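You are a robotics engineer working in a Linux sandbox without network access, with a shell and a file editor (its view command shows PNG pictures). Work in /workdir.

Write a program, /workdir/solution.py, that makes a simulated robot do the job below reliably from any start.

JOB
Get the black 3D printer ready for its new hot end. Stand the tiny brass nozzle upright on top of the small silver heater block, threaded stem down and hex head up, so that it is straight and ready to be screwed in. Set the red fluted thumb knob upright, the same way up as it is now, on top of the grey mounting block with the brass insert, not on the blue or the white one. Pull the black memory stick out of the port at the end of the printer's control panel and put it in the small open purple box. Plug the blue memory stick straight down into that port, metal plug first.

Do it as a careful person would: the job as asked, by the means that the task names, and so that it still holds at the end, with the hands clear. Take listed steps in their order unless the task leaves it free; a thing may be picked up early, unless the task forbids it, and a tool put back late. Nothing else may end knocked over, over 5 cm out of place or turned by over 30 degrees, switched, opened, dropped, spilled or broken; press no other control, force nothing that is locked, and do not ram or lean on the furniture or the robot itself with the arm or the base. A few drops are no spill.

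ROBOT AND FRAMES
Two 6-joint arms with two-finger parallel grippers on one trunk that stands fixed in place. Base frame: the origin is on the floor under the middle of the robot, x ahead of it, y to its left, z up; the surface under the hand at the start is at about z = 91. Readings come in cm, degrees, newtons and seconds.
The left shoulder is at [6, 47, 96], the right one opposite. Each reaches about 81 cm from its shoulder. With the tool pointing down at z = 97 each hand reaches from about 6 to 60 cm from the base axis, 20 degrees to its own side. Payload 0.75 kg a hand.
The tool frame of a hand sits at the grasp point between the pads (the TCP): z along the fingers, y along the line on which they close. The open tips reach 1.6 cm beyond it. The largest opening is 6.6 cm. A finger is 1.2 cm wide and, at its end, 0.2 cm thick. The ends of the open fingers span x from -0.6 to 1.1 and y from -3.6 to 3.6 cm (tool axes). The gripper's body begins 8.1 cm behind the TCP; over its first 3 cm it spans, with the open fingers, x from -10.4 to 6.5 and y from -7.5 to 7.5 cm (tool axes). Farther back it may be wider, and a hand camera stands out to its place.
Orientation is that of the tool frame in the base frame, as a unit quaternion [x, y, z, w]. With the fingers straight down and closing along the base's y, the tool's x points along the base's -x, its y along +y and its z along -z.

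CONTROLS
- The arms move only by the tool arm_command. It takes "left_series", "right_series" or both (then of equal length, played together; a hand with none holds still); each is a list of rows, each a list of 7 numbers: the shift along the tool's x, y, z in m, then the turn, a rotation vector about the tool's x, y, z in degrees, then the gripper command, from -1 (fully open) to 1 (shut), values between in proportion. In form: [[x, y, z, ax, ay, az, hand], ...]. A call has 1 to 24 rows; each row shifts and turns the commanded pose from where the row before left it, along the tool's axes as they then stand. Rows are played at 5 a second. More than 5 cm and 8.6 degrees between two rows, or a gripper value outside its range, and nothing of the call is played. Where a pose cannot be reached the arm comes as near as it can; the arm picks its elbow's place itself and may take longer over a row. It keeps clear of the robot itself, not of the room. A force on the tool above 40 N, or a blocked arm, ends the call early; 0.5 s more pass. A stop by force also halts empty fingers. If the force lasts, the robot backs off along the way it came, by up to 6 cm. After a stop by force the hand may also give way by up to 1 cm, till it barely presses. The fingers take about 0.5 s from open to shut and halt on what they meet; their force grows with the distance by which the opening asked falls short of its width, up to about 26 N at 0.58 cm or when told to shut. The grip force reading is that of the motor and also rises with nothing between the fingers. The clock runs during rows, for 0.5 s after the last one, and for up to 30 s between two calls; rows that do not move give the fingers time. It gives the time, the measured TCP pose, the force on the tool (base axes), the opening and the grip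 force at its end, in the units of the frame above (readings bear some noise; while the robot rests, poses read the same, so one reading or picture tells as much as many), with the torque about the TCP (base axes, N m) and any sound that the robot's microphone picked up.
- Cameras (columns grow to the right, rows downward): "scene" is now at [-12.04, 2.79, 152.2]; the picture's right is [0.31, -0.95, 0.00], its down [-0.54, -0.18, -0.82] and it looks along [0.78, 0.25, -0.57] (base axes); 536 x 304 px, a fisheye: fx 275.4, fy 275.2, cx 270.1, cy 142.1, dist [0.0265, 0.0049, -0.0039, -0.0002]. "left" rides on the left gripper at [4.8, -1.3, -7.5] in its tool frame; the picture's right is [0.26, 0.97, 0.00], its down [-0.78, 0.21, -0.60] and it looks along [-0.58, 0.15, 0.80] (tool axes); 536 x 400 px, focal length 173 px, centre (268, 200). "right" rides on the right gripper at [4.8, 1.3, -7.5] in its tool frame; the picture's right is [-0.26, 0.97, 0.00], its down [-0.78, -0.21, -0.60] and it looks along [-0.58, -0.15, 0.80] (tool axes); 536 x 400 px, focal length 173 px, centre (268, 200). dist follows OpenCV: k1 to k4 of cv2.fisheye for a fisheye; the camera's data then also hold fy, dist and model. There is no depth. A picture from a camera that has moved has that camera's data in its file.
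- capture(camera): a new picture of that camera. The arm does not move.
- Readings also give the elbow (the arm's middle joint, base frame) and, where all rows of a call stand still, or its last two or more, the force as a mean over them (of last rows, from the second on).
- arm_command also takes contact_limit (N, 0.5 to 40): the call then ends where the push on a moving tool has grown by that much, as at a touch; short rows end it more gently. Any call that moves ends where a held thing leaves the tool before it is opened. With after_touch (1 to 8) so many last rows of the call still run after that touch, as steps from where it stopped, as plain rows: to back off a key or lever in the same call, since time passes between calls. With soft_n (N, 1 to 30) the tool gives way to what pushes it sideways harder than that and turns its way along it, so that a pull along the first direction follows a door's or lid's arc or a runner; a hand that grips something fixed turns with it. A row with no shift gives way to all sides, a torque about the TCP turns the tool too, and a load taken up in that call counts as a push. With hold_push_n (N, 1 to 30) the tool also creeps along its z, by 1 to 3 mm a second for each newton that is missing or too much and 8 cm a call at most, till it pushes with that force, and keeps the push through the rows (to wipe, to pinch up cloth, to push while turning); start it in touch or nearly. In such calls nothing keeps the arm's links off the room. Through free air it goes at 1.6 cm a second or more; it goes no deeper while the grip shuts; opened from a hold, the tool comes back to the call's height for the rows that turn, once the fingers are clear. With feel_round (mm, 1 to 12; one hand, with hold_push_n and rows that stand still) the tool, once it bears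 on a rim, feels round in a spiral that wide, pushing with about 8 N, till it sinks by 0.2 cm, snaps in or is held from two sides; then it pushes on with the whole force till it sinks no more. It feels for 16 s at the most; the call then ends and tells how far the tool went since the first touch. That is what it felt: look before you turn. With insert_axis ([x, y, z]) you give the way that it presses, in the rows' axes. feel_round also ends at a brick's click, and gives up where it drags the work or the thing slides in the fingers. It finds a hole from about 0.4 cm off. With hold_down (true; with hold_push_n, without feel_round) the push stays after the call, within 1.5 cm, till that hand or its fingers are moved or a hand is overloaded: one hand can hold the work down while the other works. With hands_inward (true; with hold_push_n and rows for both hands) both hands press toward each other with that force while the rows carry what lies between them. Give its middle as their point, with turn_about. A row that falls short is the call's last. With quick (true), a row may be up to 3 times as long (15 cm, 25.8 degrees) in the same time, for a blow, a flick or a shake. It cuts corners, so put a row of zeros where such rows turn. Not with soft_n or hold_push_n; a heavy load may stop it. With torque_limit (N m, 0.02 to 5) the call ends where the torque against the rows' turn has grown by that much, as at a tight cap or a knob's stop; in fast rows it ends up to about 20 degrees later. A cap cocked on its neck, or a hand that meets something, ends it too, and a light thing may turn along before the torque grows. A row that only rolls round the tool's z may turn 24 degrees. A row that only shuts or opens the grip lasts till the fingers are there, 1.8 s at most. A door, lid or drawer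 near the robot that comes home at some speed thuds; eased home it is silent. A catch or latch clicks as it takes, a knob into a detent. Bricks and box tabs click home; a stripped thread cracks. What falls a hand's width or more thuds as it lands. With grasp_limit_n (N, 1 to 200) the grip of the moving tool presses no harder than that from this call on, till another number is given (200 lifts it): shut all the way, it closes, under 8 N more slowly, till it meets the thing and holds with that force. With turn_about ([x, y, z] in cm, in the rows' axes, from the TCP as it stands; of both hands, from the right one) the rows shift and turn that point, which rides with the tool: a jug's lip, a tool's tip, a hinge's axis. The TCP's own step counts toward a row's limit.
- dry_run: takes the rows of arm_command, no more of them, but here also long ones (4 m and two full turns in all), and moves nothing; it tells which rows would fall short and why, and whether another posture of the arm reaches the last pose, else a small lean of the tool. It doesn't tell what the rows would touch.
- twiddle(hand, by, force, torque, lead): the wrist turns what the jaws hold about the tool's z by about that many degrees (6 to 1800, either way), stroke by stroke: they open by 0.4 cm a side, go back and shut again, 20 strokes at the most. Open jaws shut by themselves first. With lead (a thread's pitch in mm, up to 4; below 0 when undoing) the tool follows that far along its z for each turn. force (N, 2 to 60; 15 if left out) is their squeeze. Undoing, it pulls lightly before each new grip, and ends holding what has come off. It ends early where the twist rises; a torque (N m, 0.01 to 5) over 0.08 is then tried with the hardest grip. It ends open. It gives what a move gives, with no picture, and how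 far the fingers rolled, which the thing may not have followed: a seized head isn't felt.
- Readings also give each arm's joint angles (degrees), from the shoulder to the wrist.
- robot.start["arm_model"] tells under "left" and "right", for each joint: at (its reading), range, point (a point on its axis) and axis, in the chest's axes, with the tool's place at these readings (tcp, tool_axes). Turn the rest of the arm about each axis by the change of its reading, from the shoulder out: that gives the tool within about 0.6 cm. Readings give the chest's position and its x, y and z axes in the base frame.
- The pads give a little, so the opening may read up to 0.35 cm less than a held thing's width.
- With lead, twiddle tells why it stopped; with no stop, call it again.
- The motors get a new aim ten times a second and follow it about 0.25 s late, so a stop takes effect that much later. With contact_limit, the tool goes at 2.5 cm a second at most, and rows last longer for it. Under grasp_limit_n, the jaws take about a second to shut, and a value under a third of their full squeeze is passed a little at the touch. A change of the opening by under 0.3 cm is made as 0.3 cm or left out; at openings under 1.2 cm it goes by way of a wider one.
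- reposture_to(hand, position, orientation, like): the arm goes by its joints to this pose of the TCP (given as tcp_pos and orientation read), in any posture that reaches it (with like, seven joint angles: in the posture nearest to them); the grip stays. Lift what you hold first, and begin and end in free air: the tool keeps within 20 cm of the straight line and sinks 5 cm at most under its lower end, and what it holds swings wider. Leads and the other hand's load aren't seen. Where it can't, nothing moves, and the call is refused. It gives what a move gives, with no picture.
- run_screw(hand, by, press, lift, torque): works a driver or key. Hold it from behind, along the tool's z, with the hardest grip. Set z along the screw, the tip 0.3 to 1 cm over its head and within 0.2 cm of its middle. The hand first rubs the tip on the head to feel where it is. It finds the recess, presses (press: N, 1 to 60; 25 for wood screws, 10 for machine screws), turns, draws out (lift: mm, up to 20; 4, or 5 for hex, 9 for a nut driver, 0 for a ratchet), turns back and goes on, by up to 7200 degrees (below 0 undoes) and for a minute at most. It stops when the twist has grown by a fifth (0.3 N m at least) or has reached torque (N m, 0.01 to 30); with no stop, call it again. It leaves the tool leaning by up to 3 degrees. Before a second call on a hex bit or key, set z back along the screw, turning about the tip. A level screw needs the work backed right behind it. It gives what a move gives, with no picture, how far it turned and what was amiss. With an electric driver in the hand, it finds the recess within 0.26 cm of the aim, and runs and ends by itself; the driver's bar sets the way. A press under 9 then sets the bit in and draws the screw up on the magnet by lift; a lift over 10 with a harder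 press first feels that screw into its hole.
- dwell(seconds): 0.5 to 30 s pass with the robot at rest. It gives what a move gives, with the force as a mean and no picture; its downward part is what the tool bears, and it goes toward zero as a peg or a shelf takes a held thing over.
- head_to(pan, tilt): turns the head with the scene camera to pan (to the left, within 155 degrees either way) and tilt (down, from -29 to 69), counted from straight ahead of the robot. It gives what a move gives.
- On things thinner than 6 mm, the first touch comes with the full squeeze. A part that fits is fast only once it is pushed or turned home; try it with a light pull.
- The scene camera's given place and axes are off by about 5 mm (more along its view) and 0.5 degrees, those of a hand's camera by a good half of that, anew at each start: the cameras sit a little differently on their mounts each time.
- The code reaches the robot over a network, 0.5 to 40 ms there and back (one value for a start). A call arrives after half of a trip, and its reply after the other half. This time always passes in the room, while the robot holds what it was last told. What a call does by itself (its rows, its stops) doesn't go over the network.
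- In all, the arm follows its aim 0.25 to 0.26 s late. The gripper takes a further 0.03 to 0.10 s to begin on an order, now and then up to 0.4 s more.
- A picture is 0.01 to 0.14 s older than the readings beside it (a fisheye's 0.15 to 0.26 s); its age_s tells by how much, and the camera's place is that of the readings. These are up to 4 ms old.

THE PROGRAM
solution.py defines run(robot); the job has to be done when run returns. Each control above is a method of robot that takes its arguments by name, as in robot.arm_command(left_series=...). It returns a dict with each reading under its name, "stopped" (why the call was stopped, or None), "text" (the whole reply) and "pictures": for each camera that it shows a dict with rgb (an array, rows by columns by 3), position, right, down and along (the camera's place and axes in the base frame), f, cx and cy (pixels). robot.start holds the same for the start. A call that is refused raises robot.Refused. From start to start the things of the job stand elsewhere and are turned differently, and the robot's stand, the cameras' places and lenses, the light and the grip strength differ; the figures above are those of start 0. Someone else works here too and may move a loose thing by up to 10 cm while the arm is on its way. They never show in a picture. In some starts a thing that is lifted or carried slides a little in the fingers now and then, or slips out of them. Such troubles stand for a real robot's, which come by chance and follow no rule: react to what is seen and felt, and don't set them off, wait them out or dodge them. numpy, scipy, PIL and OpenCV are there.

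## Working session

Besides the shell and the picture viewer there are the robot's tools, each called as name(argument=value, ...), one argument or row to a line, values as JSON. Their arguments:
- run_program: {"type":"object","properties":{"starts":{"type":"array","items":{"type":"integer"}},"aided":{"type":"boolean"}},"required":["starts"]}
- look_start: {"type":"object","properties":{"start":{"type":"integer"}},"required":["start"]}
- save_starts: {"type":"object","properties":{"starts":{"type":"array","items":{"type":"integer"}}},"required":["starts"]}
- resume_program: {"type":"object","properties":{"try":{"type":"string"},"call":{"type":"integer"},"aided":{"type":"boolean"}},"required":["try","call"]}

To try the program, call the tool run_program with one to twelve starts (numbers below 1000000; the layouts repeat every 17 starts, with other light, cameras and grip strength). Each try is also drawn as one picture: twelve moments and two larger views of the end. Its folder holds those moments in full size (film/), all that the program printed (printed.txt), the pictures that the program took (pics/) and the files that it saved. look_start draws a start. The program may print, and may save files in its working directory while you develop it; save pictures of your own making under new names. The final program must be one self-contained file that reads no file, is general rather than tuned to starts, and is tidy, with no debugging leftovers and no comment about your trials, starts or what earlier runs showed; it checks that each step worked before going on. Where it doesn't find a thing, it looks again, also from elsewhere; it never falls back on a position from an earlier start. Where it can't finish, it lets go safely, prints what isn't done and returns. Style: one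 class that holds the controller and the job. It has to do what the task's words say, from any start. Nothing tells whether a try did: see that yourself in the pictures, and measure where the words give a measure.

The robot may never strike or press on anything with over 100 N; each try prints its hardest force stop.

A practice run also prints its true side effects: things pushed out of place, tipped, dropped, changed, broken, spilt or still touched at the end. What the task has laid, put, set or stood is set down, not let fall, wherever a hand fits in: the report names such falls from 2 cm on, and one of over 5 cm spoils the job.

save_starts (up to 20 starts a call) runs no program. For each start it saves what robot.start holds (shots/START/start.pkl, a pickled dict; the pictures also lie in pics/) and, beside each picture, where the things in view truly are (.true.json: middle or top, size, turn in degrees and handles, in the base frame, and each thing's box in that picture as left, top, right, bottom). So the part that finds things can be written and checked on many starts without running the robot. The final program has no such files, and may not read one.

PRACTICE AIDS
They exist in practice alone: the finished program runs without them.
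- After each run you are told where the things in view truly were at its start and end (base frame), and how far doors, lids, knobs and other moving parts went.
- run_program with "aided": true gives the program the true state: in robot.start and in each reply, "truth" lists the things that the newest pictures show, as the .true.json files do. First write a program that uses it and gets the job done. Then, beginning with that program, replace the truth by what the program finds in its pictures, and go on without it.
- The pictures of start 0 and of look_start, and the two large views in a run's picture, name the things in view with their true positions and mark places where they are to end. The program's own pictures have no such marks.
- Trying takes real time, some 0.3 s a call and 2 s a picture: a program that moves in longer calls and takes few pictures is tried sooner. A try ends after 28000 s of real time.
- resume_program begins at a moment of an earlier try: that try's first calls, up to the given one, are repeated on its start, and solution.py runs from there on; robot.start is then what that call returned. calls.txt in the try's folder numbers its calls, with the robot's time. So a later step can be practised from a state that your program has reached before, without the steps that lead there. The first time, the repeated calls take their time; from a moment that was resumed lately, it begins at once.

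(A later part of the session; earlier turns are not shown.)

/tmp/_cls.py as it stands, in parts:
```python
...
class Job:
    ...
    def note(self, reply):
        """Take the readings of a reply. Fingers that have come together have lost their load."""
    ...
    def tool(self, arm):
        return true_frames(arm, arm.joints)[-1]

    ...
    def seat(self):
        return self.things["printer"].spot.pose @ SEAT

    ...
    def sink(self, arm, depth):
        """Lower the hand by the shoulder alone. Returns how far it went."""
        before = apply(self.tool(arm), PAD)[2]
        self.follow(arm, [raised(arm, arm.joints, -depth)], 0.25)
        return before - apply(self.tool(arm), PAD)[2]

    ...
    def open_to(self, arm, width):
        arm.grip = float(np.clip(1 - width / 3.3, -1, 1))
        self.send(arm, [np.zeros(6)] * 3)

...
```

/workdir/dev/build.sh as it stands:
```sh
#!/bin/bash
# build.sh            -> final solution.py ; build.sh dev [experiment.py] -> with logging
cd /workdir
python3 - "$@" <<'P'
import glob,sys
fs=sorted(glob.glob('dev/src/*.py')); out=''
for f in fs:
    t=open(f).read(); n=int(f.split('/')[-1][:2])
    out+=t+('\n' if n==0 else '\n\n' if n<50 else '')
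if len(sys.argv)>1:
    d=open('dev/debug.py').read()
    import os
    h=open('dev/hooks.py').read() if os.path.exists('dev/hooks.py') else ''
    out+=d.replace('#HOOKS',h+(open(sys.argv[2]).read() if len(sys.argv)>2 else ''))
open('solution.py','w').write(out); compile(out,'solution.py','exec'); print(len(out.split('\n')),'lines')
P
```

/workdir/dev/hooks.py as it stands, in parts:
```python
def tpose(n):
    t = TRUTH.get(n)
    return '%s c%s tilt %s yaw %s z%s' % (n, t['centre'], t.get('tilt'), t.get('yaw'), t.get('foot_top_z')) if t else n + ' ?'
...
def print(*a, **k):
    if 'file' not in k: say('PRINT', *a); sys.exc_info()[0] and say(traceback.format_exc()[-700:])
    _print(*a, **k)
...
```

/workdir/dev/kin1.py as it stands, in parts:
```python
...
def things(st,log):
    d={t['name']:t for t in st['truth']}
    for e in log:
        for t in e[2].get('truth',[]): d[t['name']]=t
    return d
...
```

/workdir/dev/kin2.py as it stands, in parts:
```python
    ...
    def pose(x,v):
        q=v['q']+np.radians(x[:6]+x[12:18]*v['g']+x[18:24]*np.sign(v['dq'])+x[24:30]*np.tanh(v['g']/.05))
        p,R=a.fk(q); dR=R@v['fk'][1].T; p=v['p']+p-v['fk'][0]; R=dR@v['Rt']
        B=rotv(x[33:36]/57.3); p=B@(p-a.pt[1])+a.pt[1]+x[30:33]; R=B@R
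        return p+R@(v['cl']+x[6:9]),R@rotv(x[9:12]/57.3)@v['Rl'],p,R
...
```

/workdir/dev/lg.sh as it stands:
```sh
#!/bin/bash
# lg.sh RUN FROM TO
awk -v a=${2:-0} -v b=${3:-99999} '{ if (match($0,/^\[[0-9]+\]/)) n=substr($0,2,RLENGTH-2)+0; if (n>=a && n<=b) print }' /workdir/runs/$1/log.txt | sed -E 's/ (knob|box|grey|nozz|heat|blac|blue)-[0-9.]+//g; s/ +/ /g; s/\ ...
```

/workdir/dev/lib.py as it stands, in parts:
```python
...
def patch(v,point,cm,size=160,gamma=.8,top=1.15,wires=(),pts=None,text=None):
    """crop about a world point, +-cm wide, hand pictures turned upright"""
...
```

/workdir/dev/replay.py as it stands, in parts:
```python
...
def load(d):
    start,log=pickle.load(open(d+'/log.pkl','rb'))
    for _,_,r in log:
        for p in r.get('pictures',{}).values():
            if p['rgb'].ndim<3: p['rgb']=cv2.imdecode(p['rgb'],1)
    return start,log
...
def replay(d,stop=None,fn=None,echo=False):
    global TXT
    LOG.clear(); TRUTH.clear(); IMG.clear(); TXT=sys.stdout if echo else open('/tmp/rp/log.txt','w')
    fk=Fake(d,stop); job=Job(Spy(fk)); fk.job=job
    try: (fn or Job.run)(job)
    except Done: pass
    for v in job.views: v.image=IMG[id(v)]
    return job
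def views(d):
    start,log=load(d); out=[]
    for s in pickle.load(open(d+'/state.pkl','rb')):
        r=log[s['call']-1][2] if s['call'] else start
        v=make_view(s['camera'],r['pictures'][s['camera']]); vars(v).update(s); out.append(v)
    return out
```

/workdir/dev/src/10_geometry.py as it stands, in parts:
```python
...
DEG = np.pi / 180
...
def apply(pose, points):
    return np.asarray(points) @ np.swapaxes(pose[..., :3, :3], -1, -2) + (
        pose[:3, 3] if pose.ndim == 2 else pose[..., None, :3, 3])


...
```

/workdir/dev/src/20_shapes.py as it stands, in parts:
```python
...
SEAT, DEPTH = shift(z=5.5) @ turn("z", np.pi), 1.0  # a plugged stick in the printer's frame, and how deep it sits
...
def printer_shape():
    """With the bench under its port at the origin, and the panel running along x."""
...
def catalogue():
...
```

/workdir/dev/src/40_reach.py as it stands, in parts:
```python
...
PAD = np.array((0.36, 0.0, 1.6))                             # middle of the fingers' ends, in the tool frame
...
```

View /workdir/v/m.png

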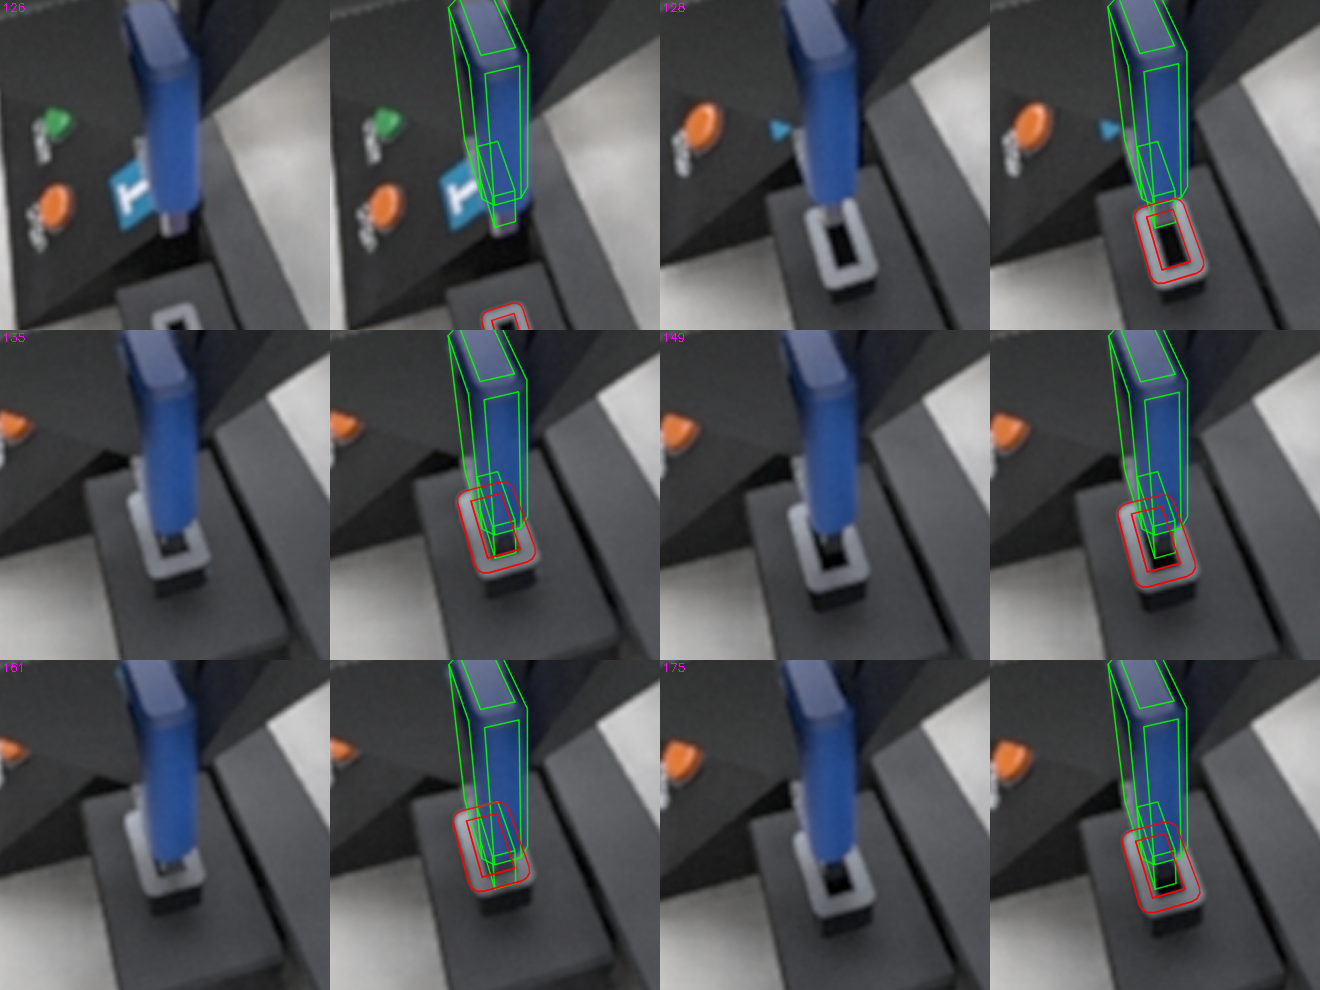

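```bash
cd /workdir; cat > /tmp/v2.py <<'E'
exec(open('/workdir/dev/replay.py').read())
d=sys.argv[1]; vs=views(d); a,b=map(int,sys.argv[2:4])
for v in vs:
    if a<=v.call<=b and v.load and v.camera=='right':
        P=v.tool@v.load[1]; seat=v.things['printer']@SEAT; t=v.truth['blue stick']
        if P[2,3]<98: print(v.call,'est foot-seat',(P[:3,3]-seat[:3,3]),'est axis',P[:2,2]/DEG,'true c-port',np.array(t['centre'])-v.truth['printer']['top'],t['tilt'],t['yaw'],t['foot_top_z'],t['size'], 'lean',v.tool[:3,2])
print(t)
E
python3 /tmp/v2.py runs/012_start5 120 500;python3 /tmp/v2.py runs/012_start8 120 500; python3 /tmp/v2.py runs/012_start0 220 500
```

```text
135 est foot-seat [-0.1  -0.03  0.9 ] est axis [ 0.23 -0.32] true c-port [0.1 0.  3.4] 1 180.0 [97.3, 102.5] [1.8, 0.9, 5.2] lean [ 0.24  0.   -0.97]
149 est foot-seat [ 0.1  -0.09  1.09] est axis [-0.92  0.08] true c-port [0.2 0.  3.6] 2 -180.0 [97.5, 102.7] [1.8, 0.9, 5.2] lean [ 0.26 -0.01 -0.97]
161 est foot-seat [-0.33 -0.07  0.82] est axis [ 1.06 -0.23] true c-port [-0.1  0.   3.3] 0 180.0 [97.2, 102.4] [1.8, 0.9, 5.2] lean [ 0.23 -0.   -0.97]
175 est foot-seat [-0.04  0.04  1.19] est axis [-0.33 -0.01] true c-port [0.2 0.1 3.6] 2 180.0 [97.5, 102.7] [1.8, 0.9, 5.2] lean [ 0.27 -0.01 -0.96]
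190 est foot-seat [-0.2   0.01  1.2 ] est axis [ 0.12 -0.45] true c-port [0.1 0.  3.6] 2 180.0 [97.4, 102.7] [1.8, 0.9, 5.2] lean [ 0.27 -0.   -0.96]
202 est foot-seat [-0.36 -0.03  0.86] est axis [0.08 0.2 ] true c-port [-0.1  0.1  3.2] 2 179.0 [97.1, 102.4] [1.8, 0.9, 5.2] lean [ 0.27 -0.02 -0.96]
215 est foot-seat [ 0.06 -0.09  1.2 ] est axis [-0.96 -0.48] true c-port [0.3 0.  3.6] 3 179.0 [97.4, 102.7] [1.8, 0.9, 5.2] lean [ 0.29 -0.   -0.96]
230 est foot-seat [0.03 0.02 1.22] est axis [-0.87 -0.46] true c-port [0.3 0.1 3.6] 3 179.0 [97.4, 102.7] [1.8, 0.9, 5.2] lean [ 0.28 -0.01 -0.96]
243 est foot-seat [-0.19 -0.1   1.21] est axis [-0.99  0.54] true c-port [0.1 0.  3.6] 3 180.0 [97.4, 102.7] [1.8, 0.9, 5.2] lean [ 0.29 -0.02 -0.96]
254 est foot-seat [-0.23 -0.07  1.19] est axis [-0.98  0.03] true c-port [0.  0.  3.6] 3 180.0 [97.4, 102.7] [1.8, 0.9, 5.2] lean [ 0.28 -0.01 -0.96]
266 est foot-seat [-0.19 -0.07  1.18] est axis [-0.18 -0.27] true c-port [0.1 0.  3.6] 3 180.0 [97.4, 102.7] [1.8, 0.9, 5.2] lean [ 0.28 -0.01 -0.96]
279 est foot-seat [-0.06 -0.06  1.2 ] est axis [-0.88  0.19] true c-port [0.2 0.1 3.6] 4 180.0 [97.4, 102.7] [1.8, 0.9, 5.2] lean [ 0.29 -0.02 -0.96]
292 est foot-seat [-0.21 -0.11  1.2 ] est axis [-0.41 -0.01] true c-port [0.1 0.  3.6] 3 179.0 [97.4, 102.7] [1.8, 0.9, 5.2] lean [ 0.28 -0.02 -0.96]
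307 est foot-seat [-0.2  -0.15  1.19] est axis [-0.97  0.29] true c-port [0.1 0.  3.6] 4 180.0 [97.4, 102.7] [1.8, 0.9, 5.2] lean [ 0.29 -0.02 -0.96]
314 est foot-seat [-10.53  34.53   0.57] est axis [-49.73   0.61] true c-port [-12.6  34.7   1.3] 58 1.0 [95.7, 100.0] [1.8, 0.9, 5.2] lean [ 0.7   0.   -0.72]
316 est foot-seat [-7.92 34.82 -2.36] est axis [-50.25  -1.08] true c-port [-10.   34.9  -1.6] 59 -3.0 [92.7, 97.0] [1.8, 0.9, 5.2] lean [ 0.71  0.04 -0.7 ]
342 est foot-seat [-10.2   40.96  -1.41] est axis [-41.75 -39.1 ] true c-port [-12.1  39.3  -1.6] 93 -116.0 [93.9, 95.9] [1.8, 0.9, 5.2] lean [ 0.38  0.37 -0.84]
405 est foot-seat [-0.1  -0.12  0.78] est axis [-0.45  0.52] true c-port [0.  0.  3.2] 1 0.0 [97.1, 102.3] [1.8, 0.9, 5.2] lean [ 0.23 -0.01 -0.97]
417 est foot-seat [ 0.12 -0.2   1.15] est axis [-1.04 -0.22] true c-port [ 0.2 -0.1  3.6] 2 0.0 [97.5, 102.7] [1.8, 0.9, 5.2] lean [ 0.24  0.   -0.97]
429 est foot-seat [-0.25 -0.15  0.81] est axis [-0.05 -0.2 ] true c-port [-0.1  0.   3.3] 1 0.0 [97.2, 102.4] [1.8, 0.9, 5.2] lean [ 0.23 -0.01 -0.97]
441 est foot-seat [-0.17 -0.38  1.1 ] est axis [-0.47  0.03] true c-port [ 0.  -0.2  3.6] 1 -1.0 [97.5, 102.7] [1.8, 0.9, 5.2] lean [ 0.24 -0.02 -0.97]
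453 est foot-seat [-0.23 -0.16  0.83] est axis [-0.26  0.05] true c-port [0.  0.  3.3] 1 0.0 [97.2, 102.4] [1.8, 0.9, 5.2] lean [ 0.23 -0.02 -0.97]
464 est foot-seat [ 0.12 -0.25  1.15] est axis [-1.56 -0.29] true c-port [ 0.2 -0.1  3.6] 1 0.0 [97.5, 102.7] [1.8, 0.9, 5.2] lean [ 0.24 -0.02 -0.97]
479 est foot-seat [-0.1  -0.13  0.14] est axis [-0.51  0.75] true c-port [0.  0.1 2.6] 1 -1.0 [96.5, 101.7] [1.8, 0.9, 5.2] lean [ 0.21 -0.04 -0.98]
{'name': 'blue memory stick', 'centre': [51.0, -34.5, 99.1], 'size': [1.8, 0.9, 5.2], 'yaw': -1.0, 'tilt': 1, 'foot_top_z': [96.5, 101.7]}
157 est foot-seat [ 0.08 -0.15  1.07] est axis [-0.88  0.45] true c-port [ 0.2 -0.1  3.6] 0 -180.0 [97.5, 102.7] [1.8, 0.9, 5.2] lean [ 0.49  0.   -0.87]
169 est foot-seat [-0.27 -0.16  1.07] est axis [0.16 0.2 ] true c-port [-0.1 -0.1  3.6] 1 -180.0 [97.5, 102.7] [1.8, 0.9, 5.2] lean [ 0.48  0.   -0.88]
183 est foot-seat [-0.17 -0.02  0.36] est axis [0.49 0.53] true c-port [0.1 0.  2.9] 2 -180.0 [96.7, 102.0] [1.8, 0.9, 5.2] lean [ 0.47  0.   -0.88]
{'name': 'blue memory stick', 'centre': [46.1, -9.6, 99.4], 'size': [1.8, 0.9, 5.2], 'yaw': -180.0, 'tilt': 2, 'foot_top_z': [96.7, 102.0]}
241 est foot-seat [-0.08 -0.05  0.7 ] est axis [-0.19  0.02] true c-port [0.  0.  3.2] 0 -180.0 [97.1, 102.3] [1.8, 0.9, 5.2] lean [ 0.4  -0.   -0.91]
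253 est foot-seat [ 0.11 -0.08  1.07] est axis [-0.27 -0.63] true c-port [0.3 0.  3.6] 1 -180.0 [97.5, 102.7] [1.8, 0.9, 5.2] lean [ 0.42  0.01 -0.91]
268 est foot-seat [0.02 0.11 1.09] est axis [-0.88 -0.72] true c-port [0.2 0.1 3.6] 3 -180.0 [97.5, 102.8] [1.8, 0.9, 5.2] lean [ 0.45  0.01 -0.89]
281 est foot-seat [-0.21 -0.26  1.14] est axis [-0.61  0.19] true c-port [ 0.  -0.2  3.6] 3 -180.0 [97.5, 102.8] [1.8, 0.9, 5.2] lean [ 0.45 -0.01 -0.89]
295 est foot-seat [-0.25 -0.02  0.14] est axis [0.36 0.66] true c-port [0.  0.1 2.6] 2 -180.0 [96.5, 101.7] [1.8, 0.9, 5.2] lean [ 0.43 -0.02 -0.9 ]
{'name': 'blue memory stick', 'centre': [46.0, -9.5, 99.1], 'size': [1.8, 0.9, 5.2], 'yaw': -180.0, 'tilt': 2, 'foot_top_z': [96.5, 101.7]}
```

```bash
cd /workdir; cat > dev/e_push.py <<'E'
def experiment(job):
    arm = job.arms['right']; arm.grip = 1.0; arm.play[1] = 1
    def show(t):
        job.robot.capture(camera='right'); r = job.note(job.robot.dwell(seconds=0.5)); print(t, apply(job.tool(arm), PAD), r['right_force'], r.get('right_mean force'), tpose('blue stick'), r.get('sound'))
    show('start')
    for k in range(7):
        job.sink(arm, 0.25); show('sink %d' % k)
    job.sink(arm, -1.2); show('back')
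    job.open_to(arm, 2.0); show('open')
    job.robot.dwell(seconds=3); show('later')
E
dev/build.sh dev dev/e_push.py; sed -n 178,187p runs/012_start8/calls.txt | cut -c1-120
```

```text
1868 lines
178 309.9 s arm_command
179 310.9 s arm_command
180 312.6 s arm_command
181 313.9 s arm_command
182 314.9 s arm_command
183 314.9 s capture
184 316.4 s arm_command
185 319.0 s arm_command
186 320.4 s arm_command
187 321.6 s arm_command
```

resume_program(
  try="012_start8",
  call=183,
  aided=true,
)

```text
start 8: the program ran to its end; ended at 340 s after 32 calls; force stops 0; side effects: none; picture: runs/013_start8/film.png
truly, at the start (base frame, cm): brass nozzle middle [38.4, 2.4, 92.0], turned 74.0 degrees; heater block middle [50.1, 13.0, 91.5], turned 78.0 degrees; red fluted knob middle [35.3, 25.4, 92.0], turned 14.0 degrees; grey mounting block middle [55.0, 10.5, 92.0], turned 92.0 degrees; black memory stick middle [46.0, -9.6, 99.1], turned -180.0 degrees; purple project box middle [39.2, -5.4, 92.3], turned -178.0 degrees; blue memory stick middle [45.4, 22.1, 91.4], turned 70.0 degrees; printer one stick port top [46.0, -9.6, 96.5], turned 180.0 degrees; printer one back right levelling wheel middle [48.2, -50.7, 98.0], turned to 0.0 degrees (shut -180.0, open 180.0); printer two power button middle [18.3, -72.1, 102.8], slid to -0.0 (shut 0.0, open 0.2); printer one front right levelling wheel middle [48.2, -25.3, 98.0], turned to 0.0 degrees (shut -180.0, open 180.0); printer one print head middle [61.1, -36.9, 122.7], slid to 0.0 (shut -13.0, open 14.0); printer one bed middle [61.0, -38.0, 100.1], slid to 0.0 (shut -9.0, open 7.0); printer one gantry middle [67.9, -39.0, 123.1], slid to 16.0 (shut 0.0, open 36.0); blank memory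 stick middle [58.0, 42.0, 93.6], turned 90.0 degrees
truly, at the end (base frame, cm): brass nozzle middle [50.0, 13.0, 93.1], turned 78.0 degrees; heater block middle [50.1, 13.0, 91.5], turned 78.0 degrees; red fluted knob middle [55.1, 10.4, 94.0], turned -23.0 degrees; grey mounting block middle [55.0, 10.5, 92.0], turned 92.0 degrees; black memory stick middle [39.5, -5.5, 92.3], turned -1.0 degrees; purple project box middle [39.2, -5.4, 92.3], turned -178.0 degrees; blue memory stick middle [46.1, -9.6, 99.1], turned -176.0 degrees; printer one stick port top [46.0, -9.6, 96.5], turned 180.0 degrees; printer one stop button middle [53.5, -6.3, 94.1], slid to -0.0 (shut 0.0, open 0.2); printer one front right levelling wheel middle [48.2, -25.3, 98.0], turned to 0.0 degrees (shut -180.0, open 180.0); printer one bed middle [61.0, -38.0, 100.1], slid to 0.0 (shut -9.0, open 7.0); blue mounting block middle [71.0, 14.5, 92.0], turned 98.0 degrees; printer one print head middle [61.1, -36.9, 122.7], slid to 0.0 (shut -13.0, open 14.0); blank memory stick middle [58.0, 42.0, 93.6], turned 90.0 degrees; white mounting block middle [71.0, 21.0, 92.0], turned 106.0 degrees; printer one gantry middle [67.9, -39.0, 123.1], slid to 16.0 (shut 0.0, open 36.0)
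truly, parts that move: printer one back right levelling wheel turns from -180 (shut) to 180 (open) degrees: 0 at the start, 0 to 0 on the way, 0 at the end; printer two power button slides from 0 (shut) to 2 (open) mm: -0 at the start, -0 to -0 on the way, -0 at the end; printer one front right levelling wheel turns from -180 (shut) to 180 (open) degrees: 0 at the start, 0 to 0 on the way, 0 at the end; printer one print head slides from -130 (shut) to 140 (open) mm: 0 at the start, 0 to 0 on the way, 0 at the end; printer one bed slides from -90 (shut) to 70 (open) mm: 0 at the start, 0 to 0 on the way, 0 at the end; printer one gantry slides from 0 (shut) to 360 (open) mm: 160 at the start, 160 to 160 on the way, 160 at the end; printer one mode dial turns from 0 (shut) to 240 (open) degrees: -0 at the start, -0 to -0 on the way, -0 at the end; printer one stop button slides from 0 (shut) to 2 (open) mm: -0 at the start, -0 to -0 on the way, -0 at the end
start [ 46.95  -9.08 100.68] [-0.2, -0.4, 8.6] [-0.19, -0.69, 9.09] blue stick c[46.1, -9.6, 99.3] tilt 2 yaw -180.0 z[96.7, 102.0] None
sink 0 [ 46.95  -9.09 100.49] [-9.2, -13.1, 1.9] [-9.22, -12.53, 2.53] blue stick c[46.1, -9.6, 99.1] tilt 2 yaw -180.0 z[96.5, 101.8] None
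sink 1 [ 46.96  -9.08 100.48] [-4.5, -4.2, 9.6] [-3.88, -3.86, 9.76] blue stick c[46.1, -9.6, 99.1] tilt 2 yaw -180.0 z[96.5, 101.8] None
sink 2 [ 46.97  -9.08 100.48] [-3.9, -4.6, 11.7] [-4.36, -4.48, 11.59] blue stick c[46.1, -9.6, 99.1] tilt 2 yaw -180.0 z[96.5, 101.8] None
sink 3 [ 46.97  -9.05 100.49] [-1.5, -1.6, 14.6] [-8.67, -10.58, 9.43] blue stick c[46.1, -9.5, 99.1] tilt 2 yaw -179.0 z[96.5, 101.8] None
sink 4 [ 46.98  -9.04 100.5 ] [-9.5, -13.6, 8.6] [-10.5, -14.49, 8.86] blue stick c[46.1, -9.5, 99.1] tilt 2 yaw -179.0 z[96.5, 101.8] None
sink 5 [ 46.99  -9.03 100.49] [-3.5, -3.9, 16.0] [-3.72, -3.74, 17.01] blue stick c[46.1, -9.5, 99.1] tilt 2 yaw -179.0 z[96.5, 101.8] None
sink 6 [ 47.    -9.02 100.49] [-8.6, -9.0, 13.3] [-8.52, -9.16, 14.21] blue stick c[46.1, -9.5, 99.1] tilt 2 yaw -179.0 z[96.5, 101.8] None
back [ 46.95  -9.02 100.46] [10.0, 13.6, 4.4] [10.11, 12.98, 3.76] blue stick c[46.1, -9.5, 99.1] tilt 2 yaw -179.0 z[96.5, 101.8] None
open [ 46.84  -8.99 100.39] [10.4, 13.1, 3.6] [10.31, 14.07, 4.24] blue stick c[46.1, -9.6, 99.1] tilt 2 yaw -176.0 z[96.5, 101.8] None
later [ 46.82  -8.98 100.43] [3.1, 3.4, -0.5] [2.89, 3.57, -0.85] blue stick c[46.1, -9.6, 99.1] tilt 2 yaw -176.0 z[96.5, 101.8] None
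calls 32 pics 0 clock 340 real 38 cpu 0
```

```bash
cd /workdir; for r in runs/009_start5 runs/009_start8 runs/010_start8 runs/011_start26 runs/011_start8 runs/012_start0 runs/012_start5 runs/012_start8; do echo $r; grep -m1 -A6 "==== pull" $r/log.txt | grep sank| cut -c1-130; done; echo; dev/lg.sh 012_start5 464 500 | grep -v "view\|load"; dev/lg.sh 012_start0 283 300 | grep -v "view\|load"
```

```text
runs/009_start5
runs/009_start8
runs/010_start8
runs/011_start26
runs/011_start8
runs/012_start0
[182] sank -0.60 of -0.80 tip [ 45.92 -10.13 100.4 ] F [12.  12.5  0.7] w 0.80 None
[183] sank -0.76 of -0.80 tip [ 45.88 -10.17 101.16] F [ 8.3  9.5 -2. ] w 0.80 None
[184] sank -1.03 of -0.80 tip [ 45.85 -10.18 102.19] F [ 7.8  8.1 -2.2] w 0.80 None
runs/012_start5
[74] sank -0.63 of -0.80 tip [ 51.57 -34.81 100.35] F [ 9.3  2.7 -2.1] w 0.78 None
[75] sank -0.77 of -0.80 tip [ 51.52 -34.87 101.12] F [ 6.9  2.7 -3.8] w 0.78 None
runs/012_start8
[95] sank -0.71 of -0.80 tip [ 46.36  -9.43 100.55] F [ 7.3  9.9 -2.4] w 0.78 None
[96] sank -0.95 of -0.80 tip [ 46.29  -9.54 101.5 ] F [ 7.4 10.4 -0.9] w 0.78 None

[464] ==== pull
[465] sank 0.01 of -0.80 tip [51.98 -34.91 100.83] F [15.7 6.2 3.] w 0.78 None
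[466] sank -0.79 of -0.80 tip [51.83 -34.95 101.61] F [17.5 6.4 4.5] w 0.78 None
[467] sank -0.38 of -0.80 tip [51.72 -35.06 102.] F [3.5 1.7 -5.4] w 0.78 None
[468] sank -0.88 of -0.80 tip [51.65 -35.09 102.88] F [8. 3.4 -1.6] w 0.78 None
[473] port (array([0.41, -0.14, -0.]), array([-0.07, -0.14, 0.]))
[474] settled [0.14 -0.01 -0.97 -0.56 1.48 0.28] tip [51.67 -34.72 101.64] F [4.1 2.3 8.] w 0.78
[475] sank 1.35 of 1.57 tip [51.82 -34.69 100.29] F [-9.7 -3. 2.1] w 0.78 None
[476] sank 0.10 of 0.52 tip [51.83 -34.67 100.19] F [-2.4 -0.3 12.6] w 0.78 None
[477] sank 0.34 of 0.20 tip [51.86 -34.69 99.85] F [-10.6 -1.2 5.] w 0.78 None
[478] sank 0.02 of 0.20 tip [51.87 -34.68 99.83] F [-1.6 0.5 12.5] w 0.78 None
[478] lowered blue stick c[51.0, -34.5, 99.1] tilt 1 yaw -1.0 z[96.5, 101.7]
[481] truth: blue stick c[51.0, -34.5, 99.1] tilt 1 yaw -1.0 z[96.5, 101.7]
[484] port False
[484] plugged at [-0.24 -0.06 0.78 -0.24 0.24 -1.63] blue stick c[51.0, -34.5, 99.1] tilt 1 yaw -1.0 z[96.5, 101.7]
[484] == plugged blue stick False blue stick c[51.0, -34.5, 99.1] tilt 1 yaw -1.0 z[96.5, 101.7]
[484] ==== plug
[487] plugged at [-0.24 -0.08 0.78 -0.36 -0.07 -1.38] blue stick c[51.0, -34.5, 99.1] tilt 1 yaw -1.0 z[96.5, 101.7]
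[492] settled [0.11 -0.02 -0.96 -0.43 0.61 0.17] tip [51.47 -34.56 101.55] F [-1.4 -0.5 1.2] w 3.57
[493] sank 0.44 of 0.71 tip [51.56 -34.55 101.1] F [-10.1 -2.6 -1.5] w 3.57 None
[494] sank 0.54 of 0.51 tip [51.62 -34.52 100.57] F [-7.8 -3. -0.6] w 3.57 None
[495] ==== pull
[496] sank -0.01 of -0.80 tip [51.62 -34.61 100.57] F [11.1 1.8 -7.1] w 0.78 None
[497] sank -0.73 of -0.80 tip [51.5 -34.6 101.29] F [16.9 3.8 -1.7] w 0.78 None
[498] sank -1.48 of -0.80 tip [51.33 -34.59 102.77] F [9.6 2.7 0.9] w 0.78 None
[499] ==== insert
[283] sank -0.60 of -0.80 tip [46.01 -10.3 101.5] F [8.3 8.9 -1.3] w 0.80 None
[284] sank -0.92 of -0.80 tip [45.91 -10.37 102.42] F [13.1 17.1 4.5] w 0.80 None
[289] port (array([-0.18, -0.42, 0.]), array([-0.1 , -0.08, 0.]))
[290] settled [0.11 0.09 -1.42 -1.08 1.28 -0.15] tip [45.93 -10.06 102.13] F [2.7 3.1 7.3] w 0.80
[291] sank 1.91 of 2.02 tip [45.99 -9.92 100.22] F [-14.1 -15.2 -1.3] w 0.80 None
[292] sank 0.20 of 0.42 tip [46. -9.9 100.02] F [-4.1 -3.4 7.1] w 0.80 None
[293] sank 0.19 of 0.20 tip [46.02 -9.89 99.83] F [-7.6 -7. 7.7] w 0.80 None
[294] sank -0.00 of 0.20 tip [46.03 -9.88 99.84] F [-7.8 -7.3 8.5] w 0.80 None
[294] lowered blue stick c[46.0, -9.5, 99.1] tilt 2 yaw -180.0 z[96.5, 101.7]
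[297] truth: blue stick c[46.0, -9.5, 99.1] tilt 2 yaw -178.0 z[96.5, 101.7]
[300] port False
[300] plugged at [-0.11 -0.07 -0.01 -0.7 0.75 -1.09] blue stick c[46.0, -9.5, 99.1] tilt 2 yaw -178.0 z[96.5, 101.7]
[300] == plugged blue stick True blue stick c[46.0, -9.5, 99.1] tilt 2 yaw -178.0 z[96.5, 101.7]
[300] find nozzle 0.50
```

```bash
cd /workdir; W=170 dev/lg.sh 012_start0 14 150 | grep -v "^ \|^Trace\|^Runt\|^$\|^[a-z.]" | sed -E 's/ (knob|box|grey|heat|prin|blue)[-*][0-9.]+(\[[^]]*\])?//g'
```

```text
[15] view left
[15] == stands nozzle False nozzle c[47.7, -7.4, 92.0] tilt 0 yaw -176.0 z[91.0, 93.0]
[15] ==== stand
[15] plan nozzle left 6.6 z [0.09 -0.66 -0.74] xz -0.7 -> [0.65 -0.16 -0.74]
[18] view left nozz*0.75[0.05 -0.24 0.]
[20] view left nozz*0.83[0.02 -0.23 -0.]
[21] STOP stopped in row 6 (left hand): the force on the tool passed its limit at 40 N (the readings are from after the stop); the commanded pose is now the measured one 
[21] settled [-0.08 0.11 -4.33 3.01 1.82 0.11] tip [47.82 -7.84 96.23] F [12.8 -10.6 7.6] w 2.05
[23] glided [0.08 -0.14 -1.2 0.83 0.79 -0.39] tip [47.24 -4.27 96.81] F [18.9 -20. 0.4] w 1.96 
[23] PRINT Trouble: the fingers missed the nozzle.
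[23] File "solution.py", line 1568, in stand
[23] find nozzle 0.50
[25] view left nozz*0.85[0.01 -0.23 -0.]
[25] == stands nozzle False nozzle c[47.7, -7.4, 92.0] tilt 0 yaw -176.0 z[91.0, 93.0]
[25] ==== stand
[25] plan nozzle left 9.8 z [0.09 -0.57 -0.82] xz 0.6 -> [-0.32 -0.48 -0.82]
[25] plan nozzle left 9.4 z [0.09 -0.57 -0.82] xz 0.6 -> [-0.06 -0.57 -0.82]
[25] plan nozzle left 9.6 z [0.09 -0.57 -0.82] xz 0.6 -> [0.53 -0.21 -0.82]
[25] plan nozzle left 8.8 z [0.09 -0.57 -0.82] xz 0.6 -> [-0.53 -0.23 -0.82]
[25] plan nozzle left 9.3 z [0.1 -0.66 -0.74] xz -0.7 -> [0.54 -0.4 -0.74]
[29] view left F nozz*0.85[0.06 -0.28 -0.01]
[31] view left nozz*0.85[0.08 -0.31 -0.01]
[36] STOP stopped in row 2 (left hand): the force on the tool passed its limit at 40 N (the readings are from after the stop); the commanded pose is now the measured one 
[36] settled [-0.19 -0.09 -2.43 1.66 0.24 0.48] tip [47.98 -7.67 94.32] F [-4.8 4. -1.2] w 1.99
[38] glided [-0.15 -0.1 -1.09 0.75 1.03 -0.16] tip [47.54 -4.82 97.07] F [23.7 -23.1 3.6] w 1.99 
[38] PRINT Trouble: the fingers missed the nozzle.
[38] File "solution.py", line 1568, in stand
[38] find nozzle 0.50
[41] view left nozz*0.85[0.08 -0.32 -0.01]
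[41] == stands nozzle False nozzle c[47.7, -7.4, 92.0] tilt 0 yaw -176.0 z[91.0, 93.0]
[41] ==== stand
[41] plan nozzle left 10.8 z [0.08 -0.66 -0.74] xz -0.7 -> [0.65 -0.16 -0.74]
[41] plan nozzle left 9.9 z [0.08 -0.66 -0.74] xz -0.7 -> [0.25 -0.62 -0.74]
[41] plan nozzle left 10.0 z [0.08 -0.66 -0.74] xz -0.7 -> [0.61 -0.27 -0.74]
[41] plan nozzle left 10.3 z [0.08 -0.66 -0.74] xz -0.7 -> [0.61 -0.27 -0.74]
[41] plan nozzle left 9.6 z [0.08 -0.66 -0.74] xz -0.7 -> [0.52 -0.42 -0.74]
[44] view left nozz*0.85[0.07 -0.32 -0.01]
[46] view left nozz*0.85[0.07 -0.32 -0.02]
[51] settled [-0.29 -0.03 -4.25 3.68 1.13 -0.09] tip [48.07 -7.79 96.14] F [6.3 6.1 25.8] w 1.98
[52] STOP stopped in row 6 (left hand): the force on the tool passed its limit at 40 N (the readings are from after the stop); the commanded pose is now the measured one 
[52] sank 0.00 of 4.00 tip [48.1 -7.74 96.13] F [3.4 -1.7 2.7] w 2.03 None
[54] glided [-0.17 -0.03 -1.3 0.84 1.19 -0.24] tip [47.57 -4.46 96.91] F [21.3 -19.8 0.2] w 1.96 
[54] PRINT Trouble: the fingers missed the nozzle.
[54] File "solution.py", line 1568, in stand
[54] find nozzle 0.50
[56] view left nozz*0.77[0.05 -0.31 -0.02]
[56] == stands nozzle False nozzle c[47.7, -7.4, 92.0] tilt 0 yaw -176.0 z[91.0, 93.0]
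[56] ==== stand
[56] plan nozzle left 13.7 z [0.07 -0.66 -0.74] xz 0.7 -> [-0.37 -0.56 -0.74]
[56] plan nozzle left 13.5 z [0.07 -0.66 -0.74] xz 0.7 -> [0.07 -0.66 -0.74]
[56] plan nozzle left 13.5 z [0.07 -0.66 -0.74] xz 0.7 -> [0.61 -0.27 -0.74]
[56] plan nozzle left 12.8 z [0.07 -0.66 -0.74] xz 0.7 -> [-0.62 -0.24 -0.74]
[56] plan nozzle left 13.4 z [0.07 -0.66 -0.74] xz 0.7 -> [0.07 -0.66 -0.74]
[60] view left F nozz*0.77[0.05 -0.3 -0.02]
[62] view left nozz*0.77[0.05 -0.31 -0.02]
[67] settled [-0.08 -0.03 -1.51 1.49 0.09 -0.15] tip [47.84 -7.78 93.4] F [3.4 6.1 12.4] w 2.03
[68] sank 0.30 of 1.26 tip [47.91 -7.76 93.1] F [-3.4 11. 12.] w 1.99 None
[70] glided [0.62 0.68 1. -0.55 -0.49 0.46] tip [46.8 -5.16 94.61] F [17.7 -17. -1.9] w 1.98 
[70] PRINT Trouble: the fingers missed the nozzle.
[70] File "solution.py", line 1568, in stand
[70] find nozzle 0.50
[73] view left nozz*0.81[0.05 -0.31 -0.02]
[73] == stands nozzle False nozzle c[47.7, -7.4, 92.0] tilt 0 yaw -176.0 z[91.0, 93.0]
[73] ==== stand
[73] plan nozzle left 14.9 z [0.18 -0.64 -0.74] xz -0.7 -> [0.65 -0.16 -0.74]
[73] plan nozzle left 13.9 z [0.18 -0.64 -0.74] xz -0.7 -> [0.18 -0.64 -0.74]
[73] plan nozzle left 14.1 z [0.07 -0.75 -0.66] xz -0.8 -> [0.69 -0.31 -0.66]
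[73] plan nozzle left 14.4 z [0.07 -0.75 -0.66] xz -0.8 -> [0.71 0.27 -0.66]
[73] plan nozzle left 13.7 z [0.18 -0.64 -0.74] xz -0.7 -> [0.58 -0.33 -0.74]
[76] view left nozz*0.86[0.04 -0.31 -0.02]
[78] view left nozz*0.86[0.04 -0.31 -0.02]
[79] STOP stopped in row 4 (left hand): the force on the tool passed its limit at 40 N (the readings are from after the stop); the commanded pose is now the measured one 
[79] settled [-0.07 0.04 -4.5 2.6 2.05 -0.05] tip [47.84 -7.85 96.38] F [3.5 -1.7 4.2] w 2.03
[81] glided [-0.16 0.03 -1.42 1.25 1.14 -0.29] tip [47.04 -4.61 97.02] F [14.4 -16.3 -2.] w 1.96 
[81] PRINT Trouble: the fingers missed the nozzle.
[81] File "solution.py", line 1568, in stand
[81] find nozzle 0.50
[83] view left nozz*0.87[0.04 -0.31 -0.02]
[83] == stands nozzle False nozzle c[47.7, -7.4, 92.0] tilt 0 yaw -176.0 z[91.0, 93.0]
[83] ==== stand
[83] plan nozzle left 17.6 z [0.06 -0.67 -0.74] xz 0.7 -> [-0.37 -0.56 -0.74]
[83] plan nozzle left 17.3 z [0.06 -0.67 -0.74] xz 0.7 -> [0.06 -0.67 -0.74]
[83] plan nozzle left 17.3 z [0.06 -0.67 -0.74] xz 0.7 -> [0.61 -0.28 -0.74]
[83] plan nozzle left 16.7 z [0.06 -0.67 -0.74] xz 0.7 -> [-0.63 -0.23 -0.74]
[83] plan nozzle left 17.2 z [0.06 -0.67 -0.74] xz 0.7 -> [0.06 -0.67 -0.74]
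[87] view left nozz*0.87[0.04 -0.31 -0.02]
[89] view left nozz*0.45[-0.01 -0.31 -0.]
[90] find nozzle 0.45
[93] view left nozz*0.79[0. -0.31 0.01]
[93] plan nozzle left 17.7 z [-0. -0.67 -0.74] xz 0.7 -> [-0.37 -0.56 -0.74]
[93] plan nozzle left 17.6 z [-0. -0.67 -0.74] xz 0.7 -> [0.17 -0.65 -0.74]
[93] plan nozzle left 17.4 z [-0. -0.67 -0.74] xz 0.7 -> [0.65 -0.18 -0.74]
[93] plan nozzle left 17.1 z [-0. -0.67 -0.74] xz 0.7 -> [-0.58 -0.33 -0.74]
[93] plan nozzle left 17.4 z [-0. -0.67 -0.74] xz 0.7 -> [-0. -0.67 -0.74]
[97] view left nozz*0.79[0.02 -0.3 0.]
[99] view left nozz*0.50[-0.01 -0.32 -0.]
[100] find nozzle 0.50
[103] view left nozz*0.85[0. -0.31 0.]
[103] plan nozzle left 17.7 z [0.07 -0.67 -0.74] xz 0.7 -> [-0.37 -0.56 -0.74]
[103] plan nozzle left 17.4 z [0.07 -0.67 -0.74] xz 0.7 -> [0.07 -0.67 -0.74]
[103] plan nozzle left 17.4 z [0.07 -0.67 -0.74] xz 0.7 -> [0.61 -0.28 -0.74]
[103] plan nozzle left 16.8 z [0.07 -0.67 -0.74] xz 0.7 -> [-0.63 -0.24 -0.74]
[103] plan nozzle left 17.4 z [0.07 -0.67 -0.74] xz 0.7 -> [0.07 -0.67 -0.74]
[107] view left F nozz*0.85[0.02 -0.3 -0.]
[109] view left nozz*0.47[0.01 -0.31 0.]
[110] find nozzle 0.47
[113] view left nozz*0.75[0.01 -0.31 0.01]
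[113] plan nozzle left 17.9 z [-0.01 -0.67 -0.74] xz 0.7 -> [-0.37 -0.56 -0.74]
[113] plan nozzle left 17.8 z [-0.01 -0.67 -0.74] xz 0.7 -> [0.16 -0.65 -0.74]
[113] plan nozzle left 17.6 z [-0.01 -0.67 -0.74] xz 0.7 -> [0.64 -0.19 -0.74]
[113] plan nozzle left 17.1 z [-0.01 -0.67 -0.74] xz 0.7 -> [-0.59 -0.32 -0.74]
[113] plan nozzle left 17.6 z [-0.01 -0.67 -0.74] xz 0.7 -> [-0.01 -0.67 -0.74]
[117] view left nozz*0.75[0.01 -0.3 0.]
[119] view left nozz*0.49[-0.02 -0.3 -0.]
[120] find nozzle 0.49
[123] view left nozz*0.85[-0.01 -0.28 -0.]
[123] plan nozzle left 18.0 z [-0.01 -0.67 -0.74] xz 0.7 -> [-0.37 -0.56 -0.74]
[123] plan nozzle left 17.8 z [0.09 -0.57 -0.82] xz 0.6 -> [-0.06 -0.57 -0.82]
[123] plan nozzle left 17.7 z [-0.01 -0.67 -0.74] xz 0.7 -> [0.64 -0.18 -0.74]
[123] plan nozzle left 17.1 z [0.09 -0.57 -0.82] xz 0.6 -> [-0.52 -0.23 -0.82]
[123] plan nozzle left 17.6 z [0.11 -0.66 -0.74] xz -0.7 -> [0.54 -0.39 -0.74]
[127] view left F nozz*0.85[0.01 -0.29 -0.01]
[129] view left nozz*0.85[0.02 -0.29 -0.01]
[130] settled [-0.06 0.02 -1.16 0.73 0.66 -0.18] tip [47.77 -7.82 93.06] F [-11.4 11.7 1.] w 1.96
[131] sank 1.19 of 0.91 tip [47.77 -7.82 91.87] F [-22.2 20.3 -2.4] w 1.96 None
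[135] load sup 0.72 strain 1 slid [0.01 -0.02 0. -0.12 -0.42 -0.17] err [0.12 -0.29 -0.09] tilt 0.4 1
[135] view left
[137] load sup 0.70 strain 0 slid [0. 0. -0. -0.07 -0.11 -0.1] err [0.11 -0.31 -0.03] tilt 2.6 2
[137] view left
[141] settled [0.04 0.04 -0.86 -0.05 1.01 0.09] tip [46.82 13.41 93.76] F [-19.2 8.7 -1.1] w 0.78
[142] sank 0.65 of 0.76 tip [46.95 13.42 93.11] F [-11.9 4.7 1.2] w 0.78 None
[143] sank 0.05 of 0.20 tip [46.93 13.43 93.06] F [-7.5 4.4 1.9] w 0.78 None
[143] lowered nozzle c[46.9, 13.8, 93.2] tilt 0 yaw 154.0 z[92.2, 94.2]
[146] view left F nozz*0.88[0.12 -0.25 0.09]
[146] == stands nozzle True nozzle c[46.9, 13.8, 93.1] tilt 0 yaw 154.0 z[92.1, 94.1]
[146] == stands knob False knob c[42.8, 5.7, 92.0] tilt 0 yaw -165.0 z[91.0, 93.0]
[146] ==== stand
[146] plan knob left 0.7 z [0.17 -0.17 -0.97] xz -0.2 -> [0.07 -0.23 -0.97]
[149] view left F nozz*0.96[0.12 -0.26 0.01]
```

```bash
cd /workdir; cat > /tmp/v3.py <<'E'
exec(open('/workdir/dev/replay.py').read())
d=sys.argv[1]; vs=views(d); calls=[int(a) for a in sys.argv[2:]]
T=catalogue(); out=[]
for v in vs:
    if v.call in calls:
        pr=v.things['printer']; c=apply(pr,(1,1.5,3))
        out.append(patch(v,c,7,440,gamma=.45,text=str(v.call)))
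        out.append(patch(v,c,7,440,gamma=.45,wires=[(printer_shape()[:3],pr)]))
        print(v.call,v.camera,v.pose[:3,3])
rows=[np.hstack(out[i:i+4]) for i in range(0,len(out)-len(out)%4,4)]
cv2.imwrite('/workdir/v/m.png',np.vstack(rows))
print([(v.call,v.camera) for v in vs[:16]])
E
python3 /tmp/v3.py runs/012_start0 18 25 29 6 && echo ok
```

```text
6 right [ 35.47  -9.79 113.  ]
18 left [ 45.26   2.02 102.72]
25 left [ 37.83   3.23 102.13]
29 left [ 48.55  -3.6  107.88]
[(0, 'scene'), (0, 'left'), (0, 'right'), (4, 'scene'), (6, 'right'), (8, 'right'), (11, 'left'), (13, 'left'), (15, 'left'), (18, 'left'), (20, 'left'), (25, 'left'), (29, 'left'), (31, 'left'), (41, 'left'), (44, 'left')]
ok
```

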